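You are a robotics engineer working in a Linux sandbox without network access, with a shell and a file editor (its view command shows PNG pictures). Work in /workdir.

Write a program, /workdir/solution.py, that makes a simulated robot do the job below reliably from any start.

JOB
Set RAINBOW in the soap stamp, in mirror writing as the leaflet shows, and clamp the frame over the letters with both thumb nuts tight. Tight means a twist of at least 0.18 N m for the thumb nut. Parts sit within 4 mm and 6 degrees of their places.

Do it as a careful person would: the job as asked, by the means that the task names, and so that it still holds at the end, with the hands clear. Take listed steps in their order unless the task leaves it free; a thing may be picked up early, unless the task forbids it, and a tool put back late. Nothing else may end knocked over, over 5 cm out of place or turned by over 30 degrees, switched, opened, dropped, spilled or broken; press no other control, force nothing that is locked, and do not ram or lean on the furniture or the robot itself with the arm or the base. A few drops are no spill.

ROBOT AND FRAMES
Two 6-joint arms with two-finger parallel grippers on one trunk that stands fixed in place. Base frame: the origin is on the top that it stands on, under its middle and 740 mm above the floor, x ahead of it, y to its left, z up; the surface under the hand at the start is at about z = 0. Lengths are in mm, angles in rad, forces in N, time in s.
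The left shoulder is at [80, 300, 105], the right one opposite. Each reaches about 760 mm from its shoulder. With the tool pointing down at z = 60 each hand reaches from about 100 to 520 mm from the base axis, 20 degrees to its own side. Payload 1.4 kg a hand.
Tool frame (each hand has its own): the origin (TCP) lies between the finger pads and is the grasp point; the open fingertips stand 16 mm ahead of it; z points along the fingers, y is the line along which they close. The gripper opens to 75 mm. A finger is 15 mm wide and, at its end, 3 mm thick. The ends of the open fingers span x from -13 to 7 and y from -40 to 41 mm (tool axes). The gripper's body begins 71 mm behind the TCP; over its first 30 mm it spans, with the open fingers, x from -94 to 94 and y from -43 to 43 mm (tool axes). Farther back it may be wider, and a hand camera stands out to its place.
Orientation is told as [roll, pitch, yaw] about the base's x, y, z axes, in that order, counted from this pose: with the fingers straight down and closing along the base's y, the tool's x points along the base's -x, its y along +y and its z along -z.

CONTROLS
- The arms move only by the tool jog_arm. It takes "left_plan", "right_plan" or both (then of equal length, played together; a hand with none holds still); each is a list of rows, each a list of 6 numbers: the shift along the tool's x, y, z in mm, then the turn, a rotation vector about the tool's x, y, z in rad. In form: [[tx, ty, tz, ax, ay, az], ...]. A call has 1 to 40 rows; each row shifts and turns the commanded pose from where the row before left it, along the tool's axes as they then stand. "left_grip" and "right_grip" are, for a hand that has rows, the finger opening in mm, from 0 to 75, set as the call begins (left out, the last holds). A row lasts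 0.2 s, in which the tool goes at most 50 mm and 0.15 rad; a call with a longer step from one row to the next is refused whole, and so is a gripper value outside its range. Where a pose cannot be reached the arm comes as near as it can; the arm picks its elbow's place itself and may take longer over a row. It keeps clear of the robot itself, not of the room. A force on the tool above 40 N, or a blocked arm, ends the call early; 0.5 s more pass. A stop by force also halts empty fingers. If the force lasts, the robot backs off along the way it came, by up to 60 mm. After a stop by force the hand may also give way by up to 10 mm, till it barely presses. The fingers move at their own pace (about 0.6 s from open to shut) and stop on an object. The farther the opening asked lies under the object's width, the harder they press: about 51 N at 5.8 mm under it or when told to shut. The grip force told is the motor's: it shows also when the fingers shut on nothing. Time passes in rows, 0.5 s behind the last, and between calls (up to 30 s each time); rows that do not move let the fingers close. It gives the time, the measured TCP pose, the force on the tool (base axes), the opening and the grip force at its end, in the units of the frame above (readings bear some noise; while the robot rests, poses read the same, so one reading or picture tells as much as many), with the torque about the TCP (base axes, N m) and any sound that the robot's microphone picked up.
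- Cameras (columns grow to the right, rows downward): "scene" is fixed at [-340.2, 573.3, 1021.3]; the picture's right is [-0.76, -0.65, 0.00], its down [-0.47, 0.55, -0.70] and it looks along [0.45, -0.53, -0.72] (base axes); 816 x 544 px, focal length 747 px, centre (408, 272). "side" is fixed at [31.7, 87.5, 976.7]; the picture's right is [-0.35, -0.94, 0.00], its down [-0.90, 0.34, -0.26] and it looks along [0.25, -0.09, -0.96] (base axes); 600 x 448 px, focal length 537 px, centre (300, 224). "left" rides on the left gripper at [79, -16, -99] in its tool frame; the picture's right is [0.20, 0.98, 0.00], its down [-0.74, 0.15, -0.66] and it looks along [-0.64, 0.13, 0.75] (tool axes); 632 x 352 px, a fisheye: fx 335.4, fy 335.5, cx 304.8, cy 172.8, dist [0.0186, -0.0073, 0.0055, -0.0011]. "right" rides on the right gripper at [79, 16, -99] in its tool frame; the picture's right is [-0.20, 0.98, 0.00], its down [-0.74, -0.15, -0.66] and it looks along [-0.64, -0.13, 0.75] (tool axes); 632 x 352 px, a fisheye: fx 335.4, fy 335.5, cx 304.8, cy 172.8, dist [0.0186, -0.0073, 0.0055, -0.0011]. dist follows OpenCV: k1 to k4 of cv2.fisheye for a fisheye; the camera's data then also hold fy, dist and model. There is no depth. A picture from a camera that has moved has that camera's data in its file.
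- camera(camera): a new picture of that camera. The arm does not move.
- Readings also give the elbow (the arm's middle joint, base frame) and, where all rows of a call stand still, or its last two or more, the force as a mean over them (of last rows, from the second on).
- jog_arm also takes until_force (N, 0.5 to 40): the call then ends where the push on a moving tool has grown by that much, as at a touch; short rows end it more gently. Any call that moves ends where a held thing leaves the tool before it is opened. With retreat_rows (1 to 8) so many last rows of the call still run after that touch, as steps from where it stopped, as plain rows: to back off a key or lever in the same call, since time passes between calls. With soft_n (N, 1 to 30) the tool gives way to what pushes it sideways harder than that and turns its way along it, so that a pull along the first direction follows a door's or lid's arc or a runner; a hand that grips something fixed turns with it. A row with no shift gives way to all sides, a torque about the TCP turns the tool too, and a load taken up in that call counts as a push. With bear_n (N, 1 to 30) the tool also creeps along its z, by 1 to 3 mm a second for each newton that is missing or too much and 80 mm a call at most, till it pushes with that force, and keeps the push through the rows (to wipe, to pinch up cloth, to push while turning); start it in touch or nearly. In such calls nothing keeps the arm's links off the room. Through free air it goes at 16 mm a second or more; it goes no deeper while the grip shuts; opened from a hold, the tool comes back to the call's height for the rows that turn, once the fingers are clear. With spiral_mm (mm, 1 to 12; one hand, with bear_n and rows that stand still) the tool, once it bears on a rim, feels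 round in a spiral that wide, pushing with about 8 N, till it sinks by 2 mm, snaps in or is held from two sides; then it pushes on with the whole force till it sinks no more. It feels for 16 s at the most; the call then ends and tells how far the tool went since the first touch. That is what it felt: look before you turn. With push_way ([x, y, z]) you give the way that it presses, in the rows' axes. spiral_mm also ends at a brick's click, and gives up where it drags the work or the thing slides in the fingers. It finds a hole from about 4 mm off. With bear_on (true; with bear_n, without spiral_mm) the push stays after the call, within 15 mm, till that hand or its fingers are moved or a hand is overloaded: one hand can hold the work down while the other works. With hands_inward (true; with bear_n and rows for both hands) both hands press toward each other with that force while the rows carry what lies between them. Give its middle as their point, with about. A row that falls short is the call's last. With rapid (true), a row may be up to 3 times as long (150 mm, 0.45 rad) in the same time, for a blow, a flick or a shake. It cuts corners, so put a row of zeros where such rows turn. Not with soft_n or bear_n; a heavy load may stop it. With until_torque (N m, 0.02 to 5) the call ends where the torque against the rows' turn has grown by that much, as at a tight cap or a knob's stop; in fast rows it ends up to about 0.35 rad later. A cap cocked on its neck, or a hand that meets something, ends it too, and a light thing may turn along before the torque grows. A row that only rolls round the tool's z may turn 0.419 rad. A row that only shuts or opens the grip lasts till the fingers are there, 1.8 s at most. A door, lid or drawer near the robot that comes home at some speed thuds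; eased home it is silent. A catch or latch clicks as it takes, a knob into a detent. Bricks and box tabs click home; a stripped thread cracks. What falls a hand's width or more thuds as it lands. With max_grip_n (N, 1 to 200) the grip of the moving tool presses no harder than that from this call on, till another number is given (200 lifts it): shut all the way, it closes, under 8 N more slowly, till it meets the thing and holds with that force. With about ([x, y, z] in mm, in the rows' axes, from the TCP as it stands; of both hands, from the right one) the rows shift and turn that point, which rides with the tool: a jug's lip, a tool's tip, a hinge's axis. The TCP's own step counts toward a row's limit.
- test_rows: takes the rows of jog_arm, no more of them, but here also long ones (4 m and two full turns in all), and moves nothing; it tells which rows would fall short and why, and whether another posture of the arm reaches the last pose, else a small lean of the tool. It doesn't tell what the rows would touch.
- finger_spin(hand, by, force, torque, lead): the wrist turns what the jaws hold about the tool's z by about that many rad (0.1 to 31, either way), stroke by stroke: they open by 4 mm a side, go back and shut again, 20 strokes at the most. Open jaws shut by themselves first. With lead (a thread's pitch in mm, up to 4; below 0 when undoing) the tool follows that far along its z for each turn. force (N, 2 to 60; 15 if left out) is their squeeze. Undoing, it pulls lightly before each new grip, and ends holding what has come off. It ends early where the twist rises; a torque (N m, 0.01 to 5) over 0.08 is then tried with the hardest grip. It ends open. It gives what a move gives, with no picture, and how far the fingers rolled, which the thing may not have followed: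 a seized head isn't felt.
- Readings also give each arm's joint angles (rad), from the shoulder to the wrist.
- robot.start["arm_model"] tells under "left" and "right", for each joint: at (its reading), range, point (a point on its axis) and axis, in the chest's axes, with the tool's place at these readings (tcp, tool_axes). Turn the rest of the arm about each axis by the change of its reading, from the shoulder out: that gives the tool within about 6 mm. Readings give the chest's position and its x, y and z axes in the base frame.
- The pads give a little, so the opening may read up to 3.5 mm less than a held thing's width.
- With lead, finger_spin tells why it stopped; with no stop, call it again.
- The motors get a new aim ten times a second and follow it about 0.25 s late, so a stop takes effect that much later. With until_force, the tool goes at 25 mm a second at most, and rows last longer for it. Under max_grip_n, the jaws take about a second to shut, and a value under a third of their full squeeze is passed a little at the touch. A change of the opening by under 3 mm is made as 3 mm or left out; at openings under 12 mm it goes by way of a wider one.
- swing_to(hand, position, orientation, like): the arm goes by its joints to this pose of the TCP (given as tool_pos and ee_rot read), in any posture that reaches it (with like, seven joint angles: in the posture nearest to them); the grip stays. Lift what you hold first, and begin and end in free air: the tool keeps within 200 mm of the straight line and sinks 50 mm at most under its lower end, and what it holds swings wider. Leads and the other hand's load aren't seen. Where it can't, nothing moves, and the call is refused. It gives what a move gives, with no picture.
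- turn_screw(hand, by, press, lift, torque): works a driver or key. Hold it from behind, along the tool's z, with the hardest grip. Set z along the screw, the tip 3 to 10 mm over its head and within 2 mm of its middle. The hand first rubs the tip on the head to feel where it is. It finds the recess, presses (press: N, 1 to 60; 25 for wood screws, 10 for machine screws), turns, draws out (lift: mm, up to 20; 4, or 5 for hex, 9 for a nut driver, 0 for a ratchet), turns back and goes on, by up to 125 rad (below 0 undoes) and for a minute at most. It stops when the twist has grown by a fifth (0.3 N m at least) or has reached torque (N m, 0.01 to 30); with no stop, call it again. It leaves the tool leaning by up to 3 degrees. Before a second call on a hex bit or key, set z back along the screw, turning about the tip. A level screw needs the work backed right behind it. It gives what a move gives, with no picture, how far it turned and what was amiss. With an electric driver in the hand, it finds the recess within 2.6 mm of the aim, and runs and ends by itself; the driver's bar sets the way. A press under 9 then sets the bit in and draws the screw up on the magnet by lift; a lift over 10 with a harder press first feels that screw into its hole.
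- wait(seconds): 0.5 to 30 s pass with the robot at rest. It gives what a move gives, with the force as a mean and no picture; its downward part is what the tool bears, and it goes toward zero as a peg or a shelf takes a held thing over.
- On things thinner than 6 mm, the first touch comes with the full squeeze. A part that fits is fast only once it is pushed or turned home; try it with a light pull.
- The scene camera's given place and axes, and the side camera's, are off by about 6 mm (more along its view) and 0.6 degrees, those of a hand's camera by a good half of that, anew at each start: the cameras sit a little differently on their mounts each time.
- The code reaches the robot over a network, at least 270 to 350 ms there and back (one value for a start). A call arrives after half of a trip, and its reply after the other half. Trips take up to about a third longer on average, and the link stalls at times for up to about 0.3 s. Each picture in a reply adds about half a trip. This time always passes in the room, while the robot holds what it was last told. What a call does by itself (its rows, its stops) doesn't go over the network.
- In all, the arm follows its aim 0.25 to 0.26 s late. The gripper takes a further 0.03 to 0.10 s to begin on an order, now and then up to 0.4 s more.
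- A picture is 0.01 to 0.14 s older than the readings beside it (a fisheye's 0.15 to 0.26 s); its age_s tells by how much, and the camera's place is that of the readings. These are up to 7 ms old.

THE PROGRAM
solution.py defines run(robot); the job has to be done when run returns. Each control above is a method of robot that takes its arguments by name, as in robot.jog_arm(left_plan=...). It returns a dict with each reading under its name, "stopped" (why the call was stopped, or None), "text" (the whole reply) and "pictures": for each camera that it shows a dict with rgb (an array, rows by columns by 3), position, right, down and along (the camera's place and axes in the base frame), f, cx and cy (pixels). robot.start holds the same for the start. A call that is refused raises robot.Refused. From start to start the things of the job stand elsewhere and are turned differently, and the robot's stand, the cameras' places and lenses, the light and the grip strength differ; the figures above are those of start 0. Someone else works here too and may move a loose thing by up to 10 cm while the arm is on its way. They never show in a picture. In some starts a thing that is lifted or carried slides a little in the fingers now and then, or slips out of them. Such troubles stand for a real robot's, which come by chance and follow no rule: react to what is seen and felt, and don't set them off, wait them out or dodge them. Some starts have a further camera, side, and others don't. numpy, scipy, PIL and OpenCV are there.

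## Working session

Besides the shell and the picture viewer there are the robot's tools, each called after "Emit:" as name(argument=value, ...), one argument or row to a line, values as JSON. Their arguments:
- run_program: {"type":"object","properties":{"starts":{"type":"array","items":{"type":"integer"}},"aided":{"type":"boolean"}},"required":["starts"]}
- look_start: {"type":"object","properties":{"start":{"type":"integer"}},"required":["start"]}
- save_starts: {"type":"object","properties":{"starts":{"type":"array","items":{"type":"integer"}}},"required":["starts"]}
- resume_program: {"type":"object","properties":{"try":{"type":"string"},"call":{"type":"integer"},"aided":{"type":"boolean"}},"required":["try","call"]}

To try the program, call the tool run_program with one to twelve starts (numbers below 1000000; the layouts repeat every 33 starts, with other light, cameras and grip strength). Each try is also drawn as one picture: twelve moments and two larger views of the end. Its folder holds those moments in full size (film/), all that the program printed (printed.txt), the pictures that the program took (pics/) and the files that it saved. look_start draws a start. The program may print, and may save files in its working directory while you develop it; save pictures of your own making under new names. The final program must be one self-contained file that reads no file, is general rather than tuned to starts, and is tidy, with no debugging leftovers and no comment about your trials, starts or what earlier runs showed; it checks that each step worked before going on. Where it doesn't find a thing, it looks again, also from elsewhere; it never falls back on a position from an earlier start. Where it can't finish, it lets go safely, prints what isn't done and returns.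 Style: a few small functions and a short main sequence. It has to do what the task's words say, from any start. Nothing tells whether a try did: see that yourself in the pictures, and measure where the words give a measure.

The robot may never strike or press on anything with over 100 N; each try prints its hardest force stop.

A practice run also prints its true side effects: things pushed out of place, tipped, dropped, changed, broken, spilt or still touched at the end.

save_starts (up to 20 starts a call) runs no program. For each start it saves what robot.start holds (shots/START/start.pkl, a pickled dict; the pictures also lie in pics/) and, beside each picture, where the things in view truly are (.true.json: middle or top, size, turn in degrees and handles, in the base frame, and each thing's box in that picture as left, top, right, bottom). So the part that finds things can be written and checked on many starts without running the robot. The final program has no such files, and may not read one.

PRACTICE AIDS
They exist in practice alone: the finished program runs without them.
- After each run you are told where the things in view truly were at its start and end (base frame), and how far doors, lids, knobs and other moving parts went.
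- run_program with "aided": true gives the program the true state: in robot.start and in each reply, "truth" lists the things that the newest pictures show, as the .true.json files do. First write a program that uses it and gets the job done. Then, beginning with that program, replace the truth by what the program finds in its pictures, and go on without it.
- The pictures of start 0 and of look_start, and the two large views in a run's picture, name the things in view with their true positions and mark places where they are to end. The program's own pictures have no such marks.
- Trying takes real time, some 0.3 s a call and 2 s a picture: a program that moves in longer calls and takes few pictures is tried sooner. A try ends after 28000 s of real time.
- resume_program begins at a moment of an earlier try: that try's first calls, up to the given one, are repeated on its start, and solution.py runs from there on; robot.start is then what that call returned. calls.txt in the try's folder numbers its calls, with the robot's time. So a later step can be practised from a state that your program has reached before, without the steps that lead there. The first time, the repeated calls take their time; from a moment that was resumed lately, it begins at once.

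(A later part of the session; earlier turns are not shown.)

View /workdir/w/a.png

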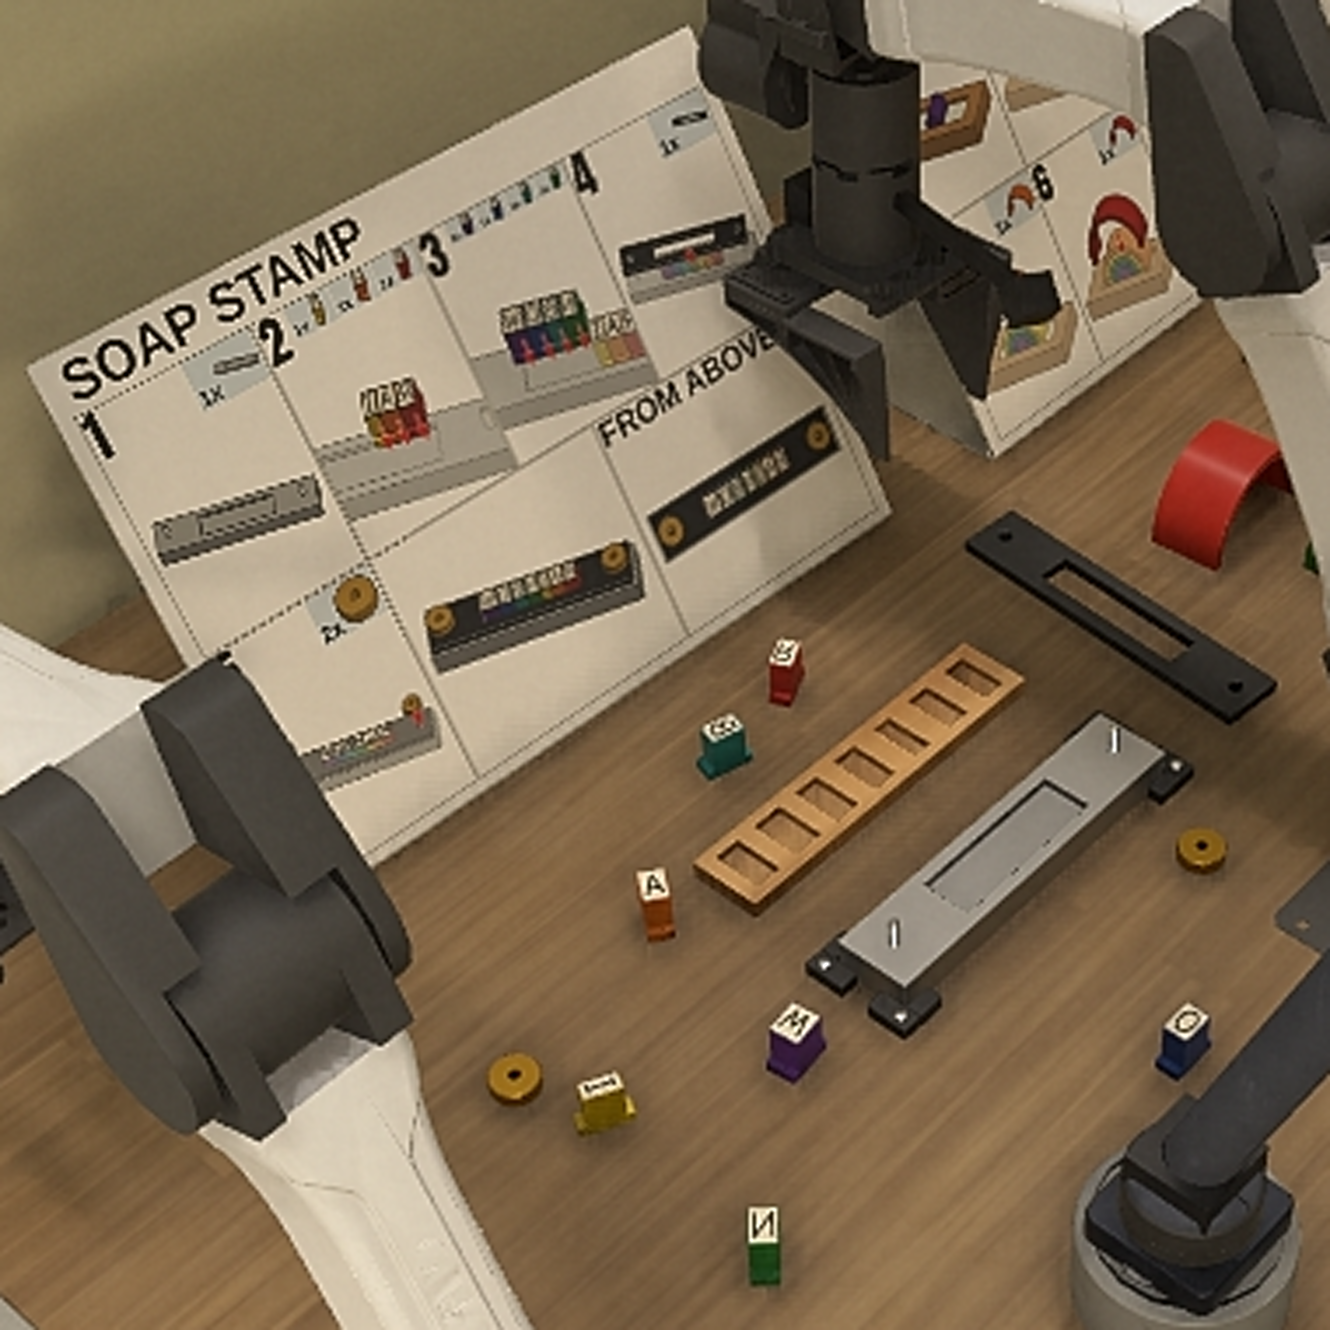

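View /workdir/w/b.png

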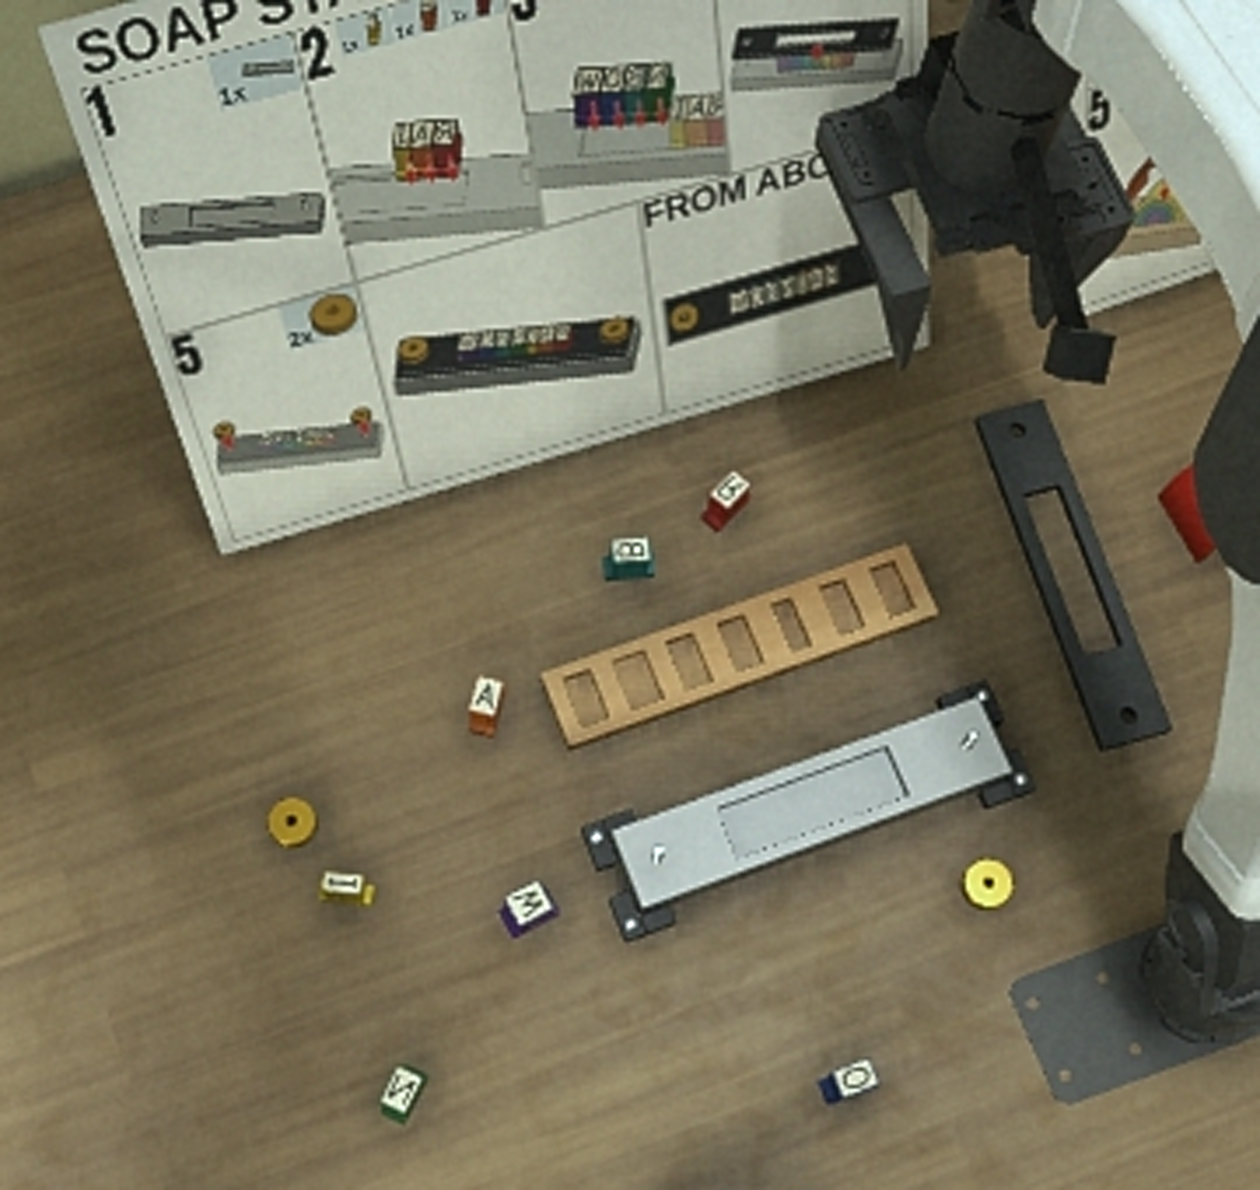

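```bash
cd /workdir; python3 - <<'E'
import cv2,numpy as np
for name,ss in [('m1',range(1,10)),('m2',range(10,19))]:
    ims=[cv2.imread(f'shots/{s}/pics/000_side.png') for s in ss]
    print([i.shape for i in ims])
    ims=[cv2.putText(cv2.resize(i,(600,448)),str(s),(10,30),0,1,(0,0,255),2) for i,s in zip(ims,ss)]
    cv2.imwrite(f'w/{name}.png',np.vstack([np.hstack(ims[i:i+3]) for i in (0,3,6)]))
import pickle
for s in range(40):
    p=pickle.load(open(f'shots/{s}/start.pkl','rb'))
    print(s,list(p['pictures']),[ (p['pictures'][c]['position'].tolist(),p['pictures'][c]['f'],p['pictures'][c]['rgb'].shape) for c in ('scene','side')],p['left_tool_pos'],p['right_tool_pos'],p['chest position'])
E
```

```text
[(448, 600, 3), (448, 600, 3), (448, 600, 3), (448, 600, 3), (448, 600, 3), (448, 600, 3), (448, 600, 3), (448, 600, 3), (448, 600, 3)]
[(448, 600, 3), (448, 600, 3), (448, 600, 3), (448, 600, 3), (448, 600, 3), (448, 600, 3), (448, 600, 3), (448, 600, 3), (448, 600, 3)]
0 ['scene', 'right', 'left', 'side'] [([-340.2, 573.3, 1021.3], 747.3, (544, 816, 3)), ([31.7, 87.5, 976.7], 537.2, (448, 600, 3))] [399.2, 292.3, 115.1] [399.2, -291.5, 121.9] [0.0, 0.1, 105.1]
1 ['scene', 'right', 'left', 'side'] [([-150.5, -365.0, 831.6], 747.3, (544, 816, 3)), ([70.2, -97.7, 1363.4], 615.4, (448, 600, 3))] [399.2, 292.7, 119.8] [399.7, -292.7, 123.1] [-0.0, -0.1, 104.9]
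2 ['scene', 'right', 'left', 'side'] [([-272.6, -429.1, 736.3], 747.3, (544, 816, 3)), ([19.7, 125.5, 986.6], 482.8, (448, 600, 3))] [399.9, 291.8, 118.0] [388.2, -218.8, 124.1] [0.1, -0.1, 105.0]
3 ['scene', 'right', 'left', 'side'] [([-327.8, 495.5, 1121.4], 747.3, (544, 816, 3)), ([22.3, 8.1, 1006.2], 520.1, (448, 600, 3))] [398.6, 292.7, 123.8] [397.0, -292.6, 126.9] [0.1, 0.1, 104.8]
4 ['scene', 'right', 'left', 'side'] [([-253.5, 466.4, 798.9], 737.9, (544, 816, 3)), ([237.8, 149.3, 1036.0], 427.4, (448, 600, 3))] [399.3, 291.8, 115.9] [400.2, -292.7, 122.8] [-0.0, 0.2, 104.9]
5 ['scene', 'right', 'left', 'side'] [([-141.2, -461.5, 718.7], 718.5, (544, 816, 3)), ([-171.7, -65.1, 1267.1], 615.4, (448, 600, 3))] [399.5, 291.9, 119.8] [400.3, -292.8, 125.1] [0.1, -0.1, 105.1]
6 ['scene', 'right', 'left', 'side'] [([-292.0, 441.3, 671.1], 747.3, (544, 816, 3)), ([53.5, 74.2, 993.4], 535.1, (448, 600, 3))] [399.7, 293.2, 115.6] [399.0, -292.0, 122.5] [-0.2, -0.0, 105.1]
7 ['scene', 'right', 'left', 'side'] [([-274.0, -561.5, 1081.5], 747.3, (544, 816, 3)), ([0.2, 87.5, 961.4], 464.3, (448, 600, 3))] [399.3, 292.8, 118.6] [399.1, -291.9, 123.1] [0.1, 0.1, 105.1]
8 ['scene', 'right', 'left', 'side'] [([-213.1, 669.2, 1089.9], 747.3, (544, 816, 3)), ([-61.1, -24.2, 1007.4], 491.6, (448, 600, 3))] [398.7, 292.0, 114.9] [399.9, -293.5, 122.3] [-0.0, -0.1, 105.1]
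9 ['scene', 'right', 'left', 'side'] [([-207.0, 599.5, 1113.8], 747.3, (544, 816, 3)), ([14.5, -82.3, 983.6], 555.9, (448, 600, 3))] [400.6, 292.8, 115.0] [400.4, -292.3, 122.7] [0.0, 0.0, 105.0]
10 ['scene', 'right', 'left', 'side'] [([-315.2, -486.6, 679.2], 706.3, (544, 816, 3)), ([38.0, 60.9, 1007.5], 423.2, (448, 600, 3))] [398.3, 292.2, 114.5] [399.5, -292.6, 122.4] [0.1, -0.0, 105.1]
11 ['scene', 'right', 'left', 'side'] [([-229.8, -278.3, 852.2], 624.1, (544, 816, 3)), ([-261.1, 237.2, 1270.9], 615.4, (448, 600, 3))] [400.2, 292.8, 127.2] [388.7, -218.3, 131.6] [-0.1, -0.1, 105.0]
12 ['scene', 'right', 'left', 'side'] [([-152.8, 361.8, 816.5], 747.3, (544, 816, 3)), ([-113.1, -121.4, 1300.8], 615.4, (448, 600, 3))] [398.6, 292.1, 114.9] [400.3, -293.6, 122.4] [0.1, 0.1, 105.0]
13 ['scene', 'right', 'left', 'side'] [([-356.9, -638.7, 667.1], 747.3, (544, 816, 3)), ([140.1, 17.1, 1075.0], 384.6, (448, 600, 3))] [399.3, 292.3, 117.2] [400.8, -292.9, 123.8] [0.0, -0.1, 105.0]
14 ['scene', 'right', 'left', 'side'] [([-320.4, -555.3, 1059.7], 747.3, (544, 816, 3)), ([0.6, -33.3, 966.8], 470.8, (448, 600, 3))] [399.7, 293.1, 114.1] [399.2, -292.4, 122.3] [0.0, -0.1, 105.0]
15 ['scene', 'right', 'left', 'side'] [([562.2, 416.7, 770.4], 693.1, (544, 816, 3)), ([-48.3, 17.8, 966.9], 519.4, (448, 600, 3))] [400.0, 292.6, 116.4] [399.1, -292.3, 122.8] [-0.0, -0.0, 105.0]
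16 ['scene', 'right', 'left', 'side'] [([-211.6, -542.4, 620.9], 743.9, (544, 816, 3)), ([-8.2, 47.0, 966.8], 583.2, (448, 600, 3))] [400.4, 291.4, 125.8] [398.8, -292.6, 122.4] [0.1, 0.1, 105.0]
17 ['scene', 'right', 'left', 'side'] [([-238.9, -389.5, 831.0], 747.3, (544, 816, 3)), ([-70.4, 162.9, 1357.3], 615.4, (448, 600, 3))] [399.6, 291.4, 125.4] [399.6, -292.8, 122.8] [0.1, -0.1, 105.1]
18 ['scene', 'right', 'left', 'side'] [([-238.9, 548.9, 649.2], 709.0, (544, 816, 3)), ([43.9, -73.1, 995.5], 409.2, (448, 600, 3))] [398.4, 292.3, 115.9] [399.5, -292.4, 123.3] [-0.3, 0.1, 105.1]
19 ['scene', 'right', 'left', 'side'] [([-208.6, -750.6, 1000.2], 747.3, (544, 816, 3)), ([41.8, -33.2, 1008.3], 580.7, (448, 600, 3))] [400.2, 291.8, 108.8] [399.8, -292.0, 125.4] [0.0, 0.1, 105.0]
20 ['scene', 'right', 'left', 'side'] [([-57.4, -634.5, 690.0], 622.2, (544, 816, 3)), ([20.1, 52.9, 986.2], 486.4, (448, 600, 3))] [398.9, 292.6, 122.6] [399.3, -293.2, 122.6] [-0.0, 0.0, 105.0]
21 ['scene', 'right', 'left', 'side'] [([-638.1, 997.5, 1011.4], 747.3, (544, 816, 3)), ([43.4, -91.2, 958.8], 520.1, (448, 600, 3))] [399.5, 292.4, 114.0] [401.0, -292.5, 123.1] [0.0, 0.1, 105.1]
22 ['scene', 'right', 'left', 'side'] [([-284.7, 677.8, 976.4], 747.3, (544, 816, 3)), ([61.7, 38.9, 1002.2], 575.9, (448, 600, 3))] [400.8, 292.4, 120.9] [397.9, -293.0, 126.4] [0.1, -0.1, 104.9]
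23 ['scene', 'right', 'left', 'side'] [([-158.2, 407.4, 829.2], 747.3, (544, 816, 3)), ([-112.6, 87.3, 1333.8], 615.4, (448, 600, 3))] [398.0, 292.0, 115.0] [400.6, -292.1, 122.3] [-0.0, -0.0, 104.9]
24 ['scene', 'right', 'left', 'side'] [([-225.8, -634.4, 1114.5], 747.3, (544, 816, 3)), ([9.5, 291.3, 961.1], 535.8, (448, 600, 3))] [397.9, 292.2, 115.7] [400.3, -292.6, 123.0] [0.0, 0.1, 104.9]
25 ['scene', 'right', 'left', 'side'] [([593.0, 316.1, 810.5], 648.8, (544, 816, 3)), ([42.0, 10.4, 978.5], 496.7, (448, 600, 3))] [399.7, 291.5, 107.5] [399.1, -292.7, 133.7] [0.1, -0.1, 104.9]
26 ['scene', 'right', 'left', 'side'] [([-241.7, -746.5, 971.2], 747.3, (544, 816, 3)), ([-143.2, 20.3, 929.3], 461.3, (448, 600, 3))] [399.4, 291.5, 118.1] [399.6, -293.0, 124.4] [-0.0, -0.0, 104.9]
27 ['scene', 'right', 'left', 'side'] [([-238.5, -606.1, 624.3], 747.3, (544, 816, 3)), ([-90.4, 30.9, 997.3], 615.4, (448, 600, 3))] [399.2, 292.3, 107.8] [398.6, -292.8, 130.4] [0.0, 0.1, 105.1]
28 ['scene', 'right', 'left', 'side'] [([-64.8, -596.7, 1216.9], 747.3, (544, 816, 3)), ([22.7, 64.1, 1124.6], 509.1, (448, 600, 3))] [187.9, 630.1, 108.5] [400.2, -292.1, 122.5] [-0.0, -0.0, 105.2]
29 ['scene', 'right', 'left', 'side'] [([-66.9, 239.4, 948.6], 620.0, (544, 816, 3)), ([-177.3, -282.0, 1273.6], 615.4, (448, 600, 3))] [398.4, 291.9, 125.4] [390.3, -218.6, 124.1] [0.1, 0.0, 105.0]
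30 ['scene', 'right', 'left', 'side'] [([432.7, 443.5, 826.2], 734.8, (544, 816, 3)), ([-385.4, -558.7, 486.6], 615.4, (448, 600, 3))] [398.2, 292.1, 115.1] [399.0, -293.2, 122.1] [0.0, 0.1, 105.0]
31 ['scene', 'right', 'left', 'side'] [([-298.6, 423.9, 677.8], 747.3, (544, 816, 3)), ([-74.2, -122.9, 945.5], 461.9, (448, 600, 3))] [398.7, 292.4, 116.5] [399.2, -293.2, 123.4] [-0.2, -0.1, 104.8]
32 ['scene', 'right', 'left', 'side'] [([-228.9, 361.7, 772.0], 692.1, (544, 816, 3)), ([-232.5, 12.6, 1263.9], 615.4, (448, 600, 3))] [399.1, 292.1, 114.0] [399.6, -293.3, 121.7] [-0.0, -0.0, 104.9]
33 ['scene', 'right', 'left', 'side'] [([-77.0, 470.9, 763.2], 747.3, (544, 816, 3)), ([-87.1, 118.0, 1304.8], 615.4, (448, 600, 3))] [399.5, 292.1, 127.8] [399.0, -291.4, 122.4] [0.1, -0.1, 104.8]
34 ['scene', 'right', 'left', 'side'] [([-49.8, -443.9, 822.0], 747.3, (544, 816, 3)), ([363.0, 14.3, 1012.7], 494.2, (448, 600, 3))] [398.7, 292.3, 119.8] [399.1, -292.8, 123.2] [-0.0, -0.0, 104.9]
35 ['scene', 'right', 'left', 'side'] [([-200.5, 564.9, 671.9], 747.3, (544, 816, 3)), ([-263.8, 125.7, 1272.6], 615.4, (448, 600, 3))] [399.8, 292.0, 117.9] [388.4, -218.9, 124.4] [-0.1, -0.1, 105.1]
36 ['scene', 'right', 'left', 'side'] [([-249.9, 471.1, 701.4], 724.4, (544, 816, 3)), ([-131.1, 237.5, 1299.1], 615.4, (448, 600, 3))] [398.6, 292.4, 123.5] [397.1, -292.5, 126.8] [-0.2, -0.1, 104.9]
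37 ['scene', 'right', 'left', 'side'] [([-241.9, 696.8, 1099.9], 747.3, (544, 816, 3)), ([-104.0, 65.3, 1028.5], 615.4, (448, 600, 3))] [399.2, 291.6, 115.7] [400.2, -292.7, 122.9] [0.2, 0.1, 105.2]
38 ['scene', 'right', 'left', 'side'] [([276.6, 713.6, 592.0], 659.9, (544, 816, 3)), ([78.2, -104.4, 967.0], 561.1, (448, 600, 3))] [399.4, 291.7, 119.7] [400.4, -293.1, 124.9] [-0.0, 0.0, 105.0]
39 ['scene', 'right', 'left', 'side'] [([-82.8, 377.3, 856.1], 747.3, (544, 816, 3)), ([222.8, -127.8, 1002.8], 544.0, (448, 600, 3))] [399.3, 293.1, 115.1] [398.7, -292.1, 122.2] [-0.0, -0.2, 104.9]
```

View /workdir/w/m1.png

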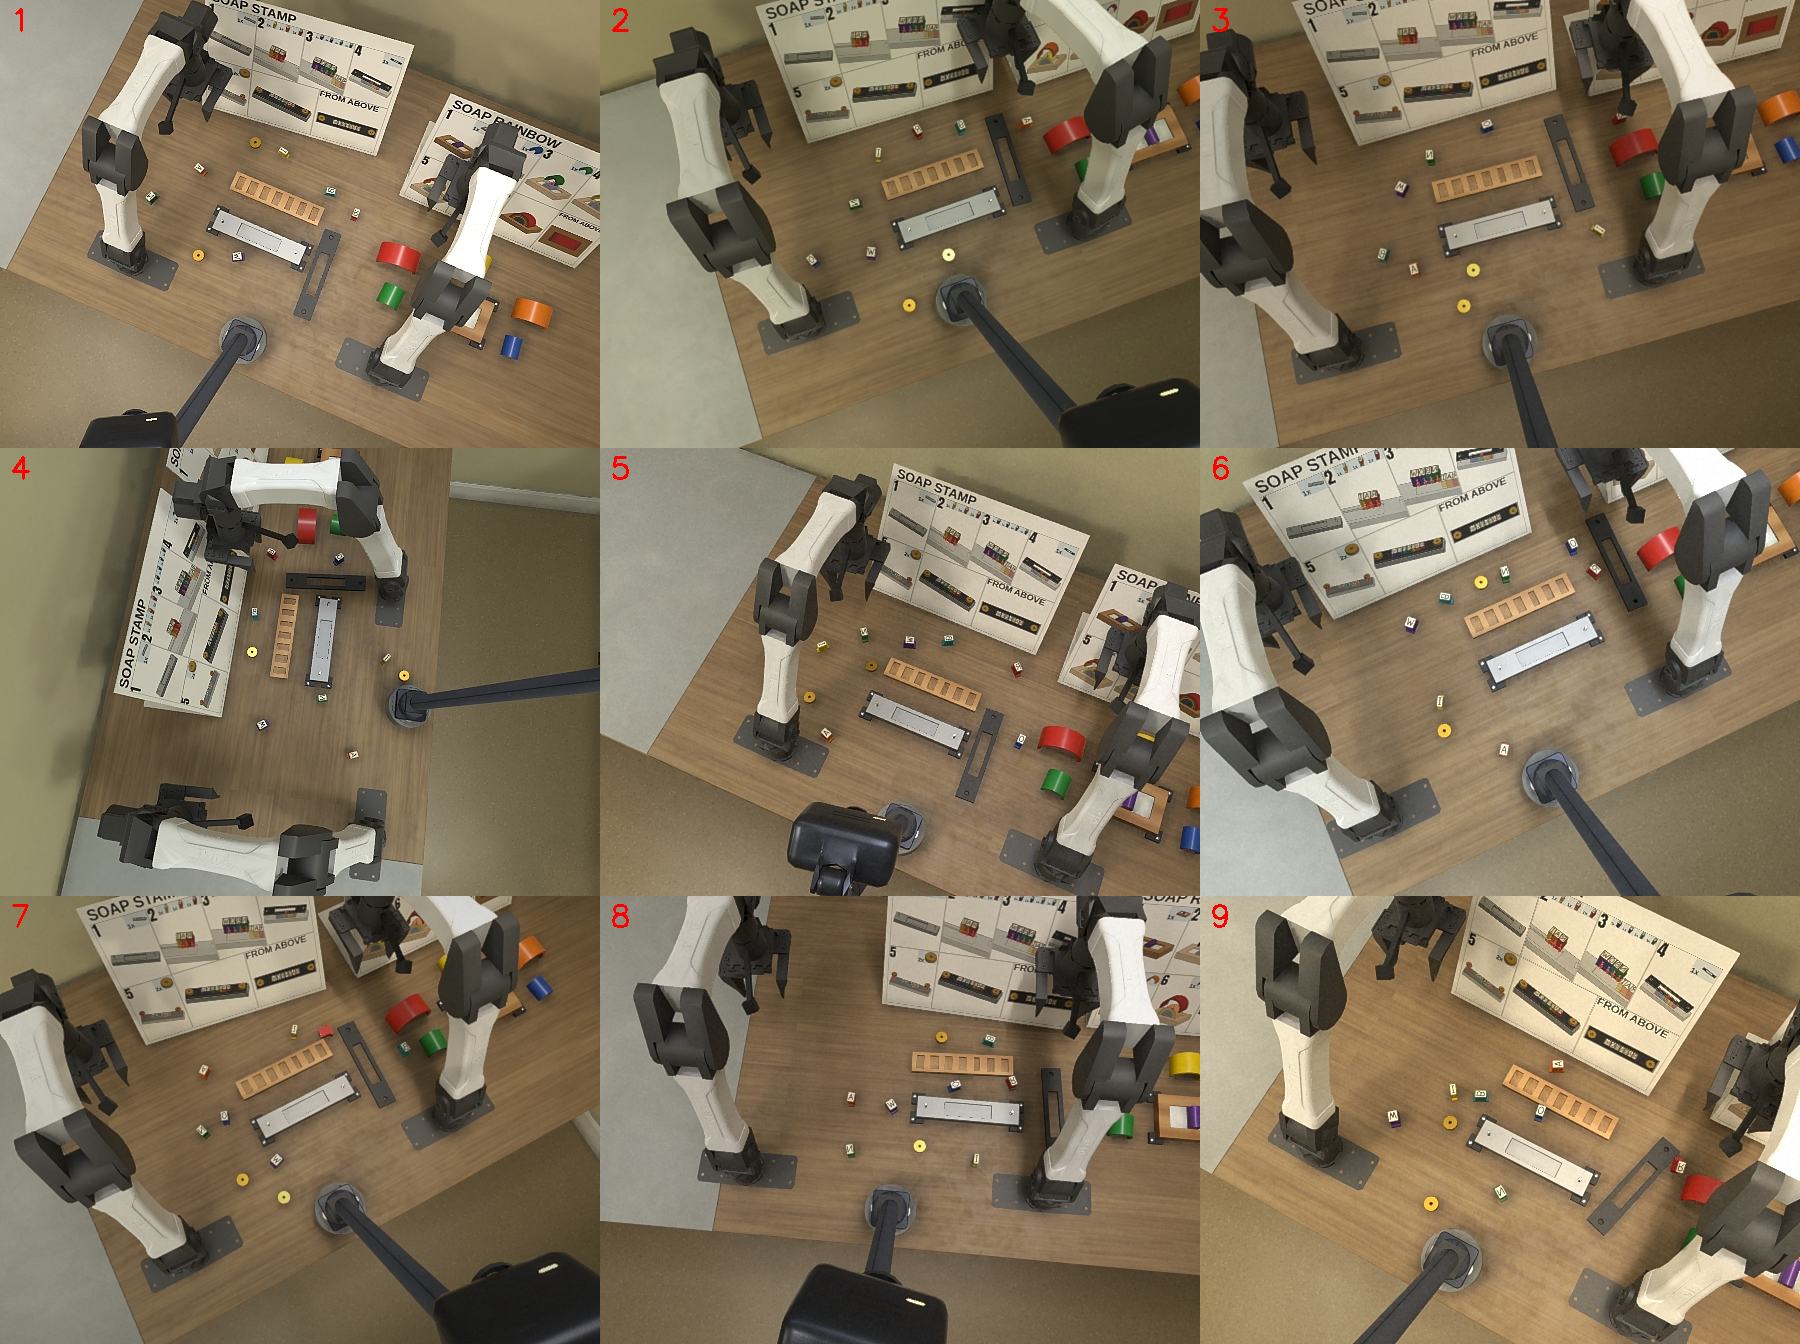

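Emit:
look_start(
  start=11,
)

```text
time_s: 0.0
left_tool_pos: [400.2, 292.8, 127.2]
left_ee_rot: [-0.016, -0.004, 0.009]
left_contact_force: [-0.1, 0.1, 0.9]
left_ft_torque: [0.0, 0.01, -0.01]
left_opening: 75.1
left_grasp_force: 0.0
left_joint angles: [0.01, 0.438, 0.0, 1.278, 1.421, 1.555, 0.019]
left_elbow: [192.0, 298.9, 344.2]
right_tool_pos: [388.7, -218.3, 131.6]
right_ee_rot: [0.025, -0.003, 0.007]
right_contact_force: [0.2, -0.2, 0.9]
right_ft_torque: [0.04, 0.01, -0.02]
right_opening: 75.1
right_grasp_force: 0.0
right_joint angles: [0.206, 0.424, 0.0, 1.283, 1.426, 1.548, 0.199]
right_elbow: [186.2, -274.2, 346.1]
chest position: [-0.1, -0.1, 105.0]
chest axes: [[1.0, 0.0, 0.0], [0.0, 1.0, 0.0], [0.0, 0.0, 1.0]]
pictures: runs/003_start11/pics/000_scene.png, runs/003_start11/pics/000_right.png, runs/003_start11/pics/000_left.png, runs/003_start11/pics/000_side.png
```

View /workdir/runs/003_start11/pics/000_scene.png

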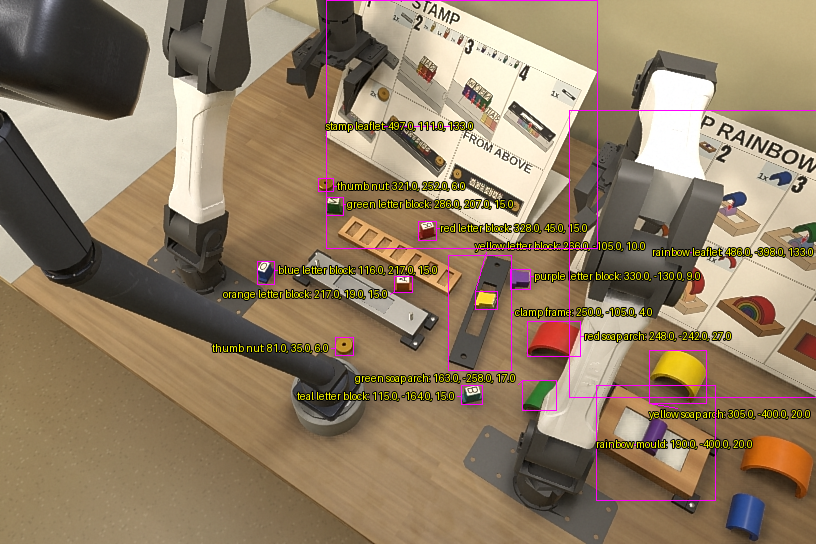

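View /workdir/w/m2.png

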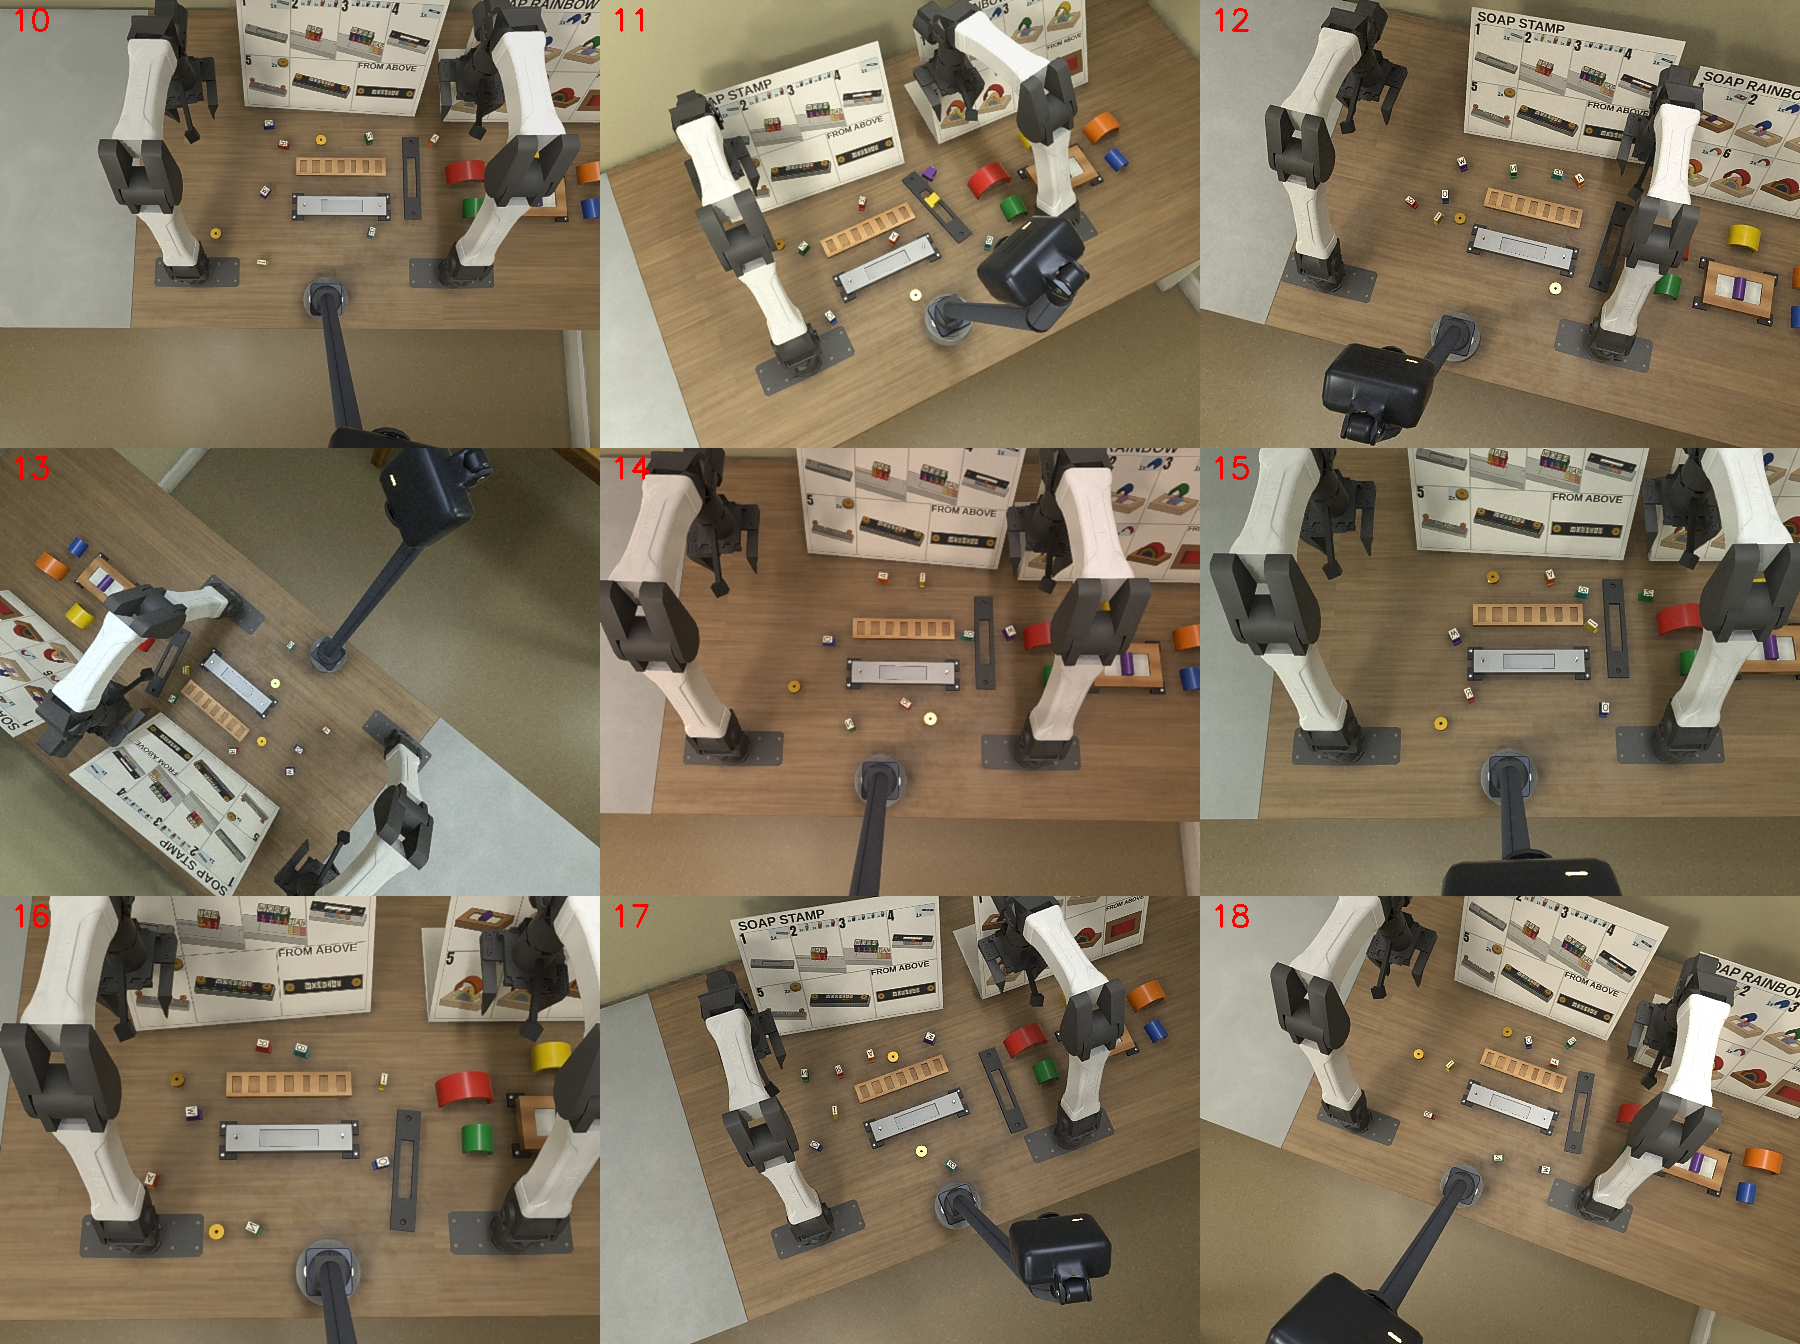

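```bash
cd /workdir; cat > solution.py <<'E'
import numpy as np, pickle, time
from scipy.spatial.transform import Rotation as Rot
R0=np.diag([-1.,1,-1])
LOG=[]
def down(yaw,pitch=0,roll=0): return Rot.from_euler('z',yaw,degrees=True).as_matrix()@Rot.from_euler('xy',[roll,pitch],degrees=True).as_matrix()@R0
def rd(r,h): return np.array(r[h+'_tool_pos']), Rot.from_euler('xyz',r[h+'_ee_rot']).as_matrix()@R0
class Arm:
    def __init__(s,robot,h):
        s.r=robot;s.h=h;s.p,s.R=rd(robot.start,h)
    def go(s,p,R,step=25,rs=0.1,**k):
        p=np.array(p,float)
        rv=Rot.from_matrix(s.R.T@R).as_rotvec()
        n=int(max(1,np.ceil(np.linalg.norm(p-s.p)/step),np.ceil(np.linalg.norm(rv)/rs)))
        rows=[];Rc=s.R
        for i in range(n):
            rows.append(list(Rc.T@(p-s.p)/n)+list(rv/n)); Rc=Rc@Rot.from_rotvec(rv/n).as_matrix()
        t=time.time()
        r=s.r.jog_arm(**{s.h+'_plan':[[float(x) for x in q] for q in rows]},**k)
        s.p,s.R=p,R
        mp,mR=rd(r,s.h)
        print('cmd',p,'err',(mp-p).round(1),np.degrees(Rot.from_matrix(mR@R.T).as_rotvec()).round(2),'F',r[s.h+'_contact_force'],'q',r[s.h+'_joint angles'],r['stopped'],list(r['pictures']),round(time.time()-t,1),r['time_s'])
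        LOG.append(r)
        return r
def run(robot):
    a=Arm(robot,'right')
    r=a.go([380,-250,200],down(0)); print(r['text']); print(r.keys())
    r=robot.camera(camera='right'); print(r['text'])
    for p,R in [([380,-150,200],down(0,-20)),([380,-50,200],down(0,-20)),([380,-180,150],down(0,-15)),([400,-200,120],down(0,-10)),([300,-140,150],down(0)),([230,-140,150],down(0)),([220,-140,80],down(0)),([220,-140,80],down(90)),([220,-190,60],down(90)),([220,-90,60],down(90)),([381,-101,80],down(75)),([381,-101,50],down(75)),([381,-101,60],down(0)),([290,-329,100],down(0)),([220,-329,50],down(0)),([146,-212,80],down(45)),([146,-212,35],down(45)),([220,-140,100],down(0)),([220,-140,100],down(-45))]:
        a.go(p,R)
        LOG.append(robot.camera(camera='right'))
    for d in [(1,0,0)]*4+[(-1,0,0)]*6+[(0,1,0)]*4+[(0,-1,0)]*6:
        a.go(a.p+d,a.R)
    print(robot.wait(seconds=2)['text'])
    print(robot.test_rows(right_plan=[[0,0,0,0,0,3.0]])['text'])
    pickle.dump(LOG,open('log.pkl','wb'))
E
```

```text
(no output)
```

Emit:
run_program(
  starts=[0],
  aided=true,
)

```text
start 0: the program ran to its end; ended at 73 s after 62 calls; force stops 0; side effects: st body tipped; picture: runs/004_start0/film.png
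truly, at the start (base frame, mm): red letter block middle [395.0, -165.0, 15.0], turned 26.0 degrees; orange letter block middle [330.0, 1.0, 15.0], turned -125.0 degrees; yellow letter block middle [261.0, 106.0, 15.0], turned 154.0 degrees; green letter block middle [150.0, 113.0, 15.0], turned -136.0 degrees; teal letter block middle [381.0, -101.0, 15.0], turned 165.0 degrees; blue letter block middle [76.0, -103.0, 15.0], turned 0.0 degrees; purple letter block middle [217.0, 20.0, 15.0], turned 8.0 degrees; clamp frame middle [292.0, -329.0, 4.0], turned -5.0 degrees; thumb nut middle [306.0, 121.0, 6.0], turned 64.0 degrees; thumb nut middle [146.0, -212.0, 6.0], turned 5.0 degrees; red soap arch middle [298.0, -442.0, 27.0], turned -86.0 degrees; letter rack middle [315.0, -140.0, 6.0], turned -90.0 degrees; stamp leaflet middle [552.0, -106.0, 133.0], turned -93.0 degrees; soap stamp body middle [217.0, -140.0, 20.0], turned -90.0 degrees; green soap arch middle [213.0, -458.0, 17.0], turned -94.0 degrees; yellow soap arch middle [355.0, -600.0, 20.0], turned -93.0 degrees
truly, at the end (base frame, mm): red letter block middle [346.0, -265.0, 15.0], turned 1.0 degrees; orange letter block middle [330.0, 1.0, 15.0], turned -125.0 degrees; yellow letter block middle [261.0, 106.0, 15.0], turned 154.0 degrees; green letter block middle [150.0, 113.0, 15.0], turned -136.0 degrees; teal letter block middle [346.0, -237.0, 15.0], turned -179.0 degrees; blue letter block middle [76.0, -103.0, 15.0], turned 0.0 degrees; purple letter block middle [217.0, 20.0, 15.0], turned 8.0 degrees; clamp frame middle [292.0, -329.0, 4.0], turned -5.0 degrees; thumb nut middle [306.0, 121.0, 6.0], turned 64.0 degrees; thumb nut middle [146.0, -212.0, 6.0], turned 5.0 degrees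; red soap arch middle [298.0, -442.0, 27.0], turned -86.0 degrees; green soap arch middle [213.0, -458.0, 17.0], turned -94.0 degrees; letter rack middle [317.0, -140.0, 6.0], turned -90.0 degrees; soap stamp body middle [279.0, -141.0, 16.0], turned -90.0 degrees; yellow soap arch middle [355.0, -600.0, 20.0], turned -93.0 degrees; rainbow mould middle [240.0, -600.0, 20.0], turned -90.0 degrees
8] [ -0.23   0.47 -39.  ] F [4.7, -0.7, 0.5] q [-0.264, 0.07, 0.0, 1.974, 1.107, 1.574, 1.203] None [] 0.3 59.9
cmd [ 218. -138.  100.] err [ 109.1 -192.2  -29.9] [ -0.23   0.47 -39.11] F [3.7, -1.3, 1.1] q [-0.264, 0.07, 0.0, 1.974, 1.107, 1.574, 1.204] None [] 0.3 61.0
cmd [ 218. -137.  100.] err [ 109.5 -192.6  -29.8] [ -0.23   0.48 -39.22] F [3.0, -1.0, 0.0] q [-0.262, 0.068, 0.0, 1.974, 1.107, 1.574, 1.208] None [] 0.4 62.0
cmd [ 218. -136.  100.] err [ 109.7 -193.4  -29.9] [ -0.22   0.48 -39.4 ] F [2.2, -1.3, 0.0] q [-0.262, 0.068, 0.0, 1.976, 1.107, 1.573, 1.213] None [] 0.3 63.0
cmd [ 218. -137.  100.] err [ 109.6 -192.4  -29.9] [ -0.22   0.48 -39.51] F [2.2, -1.9, 0.7] q [-0.262, 0.068, 0.0, 1.976, 1.107, 1.573, 1.213] None [] 0.3 64.1
cmd [ 218. -138.  100.] err [ 109.5 -191.5  -29.8] [ -0.22   0.48 -39.51] F [3.2, -1.2, 1.2] q [-0.262, 0.068, 0.0, 1.976, 1.107, 1.573, 1.213] None [] 0.3 65.1
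cmd [ 218. -139.  100.] err [ 109.4 -190.9  -29.8] [ -0.22   0.48 -39.51] F [3.9, -1.0, 0.5] q [-0.264, 0.068, 0.0, 1.976, 1.107, 1.573, 1.213] None [] 0.3 66.2
cmd [ 218. -140.  100.] err [ 109.1 -190.2  -30. ] [ -0.2    0.42 -39.63] F [3.8, -1.7, 0.7] q [-0.265, 0.068, 0.0, 1.976, 1.107, 1.573, 1.211] None [] 0.4 67.2
cmd [ 218. -141.  100.] err [ 109.  -189.7  -29.9] [ -0.2    0.42 -39.68] F [4.1, -0.7, 0.8] q [-0.267, 0.066, 0.0, 1.976, 1.107, 1.573, 1.211] None [] 0.3 68.2
cmd [ 218. -142.  100.] err [ 108.8 -188.9  -29.5] [ -0.17   0.37 -39.68] F [4.4, -0.3, 0.3] q [-0.267, 0.065, 0.0, 1.977, 1.107, 1.573, 1.211] None [] 0.2 69.3
time_s: 72.2
left_tool_pos: [399.3, 292.1, 115.0]
left_ee_rot: [-0.023, -0.002, 0.007]
left_contact_force: [-0.6, 0.8, -0.1]
left_mean force: [0.03, -0.04, -0.01]
left_ft_torque: [-0.01, 0.0, -0.04]
left_opening: 74.9
left_grasp_force: 0.0
left_joint angles: [0.01, 0.435, 0.0, 1.335, 1.372, 1.548, 0.017]
left_elbow: [190.9, 299.1, 345.1]
right_tool_pos: [326.5, -330.9, 70.4]
right_ee_rot: [-0.008, 0.0, -1.478]
right_contact_force: [3.5, 0.0, 0.4]
right_mean force: [4.29, -0.45, 0.71]
right_ft_torque: [-0.07, -0.01, -0.03]
right_opening: 74.9
right_grasp_force: 0.2
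right_joint angles: [-0.269, 0.065, 0.0, 1.977, 1.107, 1.573, 1.211]
right_elbow: [96.0, -310.1, 368.0]
chest position: [0.0, 0.1, 105.1]
chest axes: [[1.0, 0.0, 0.0], [0.0, 1.0, 0.0], [0.0, 0.0, 1.0]]
right hand would fall short: row 1 (row 1: joint 6 at its end (1 is at the shoulder); short by 2.0 mm and 2.147 rad; another posture of the arm reaches the last pose)
```

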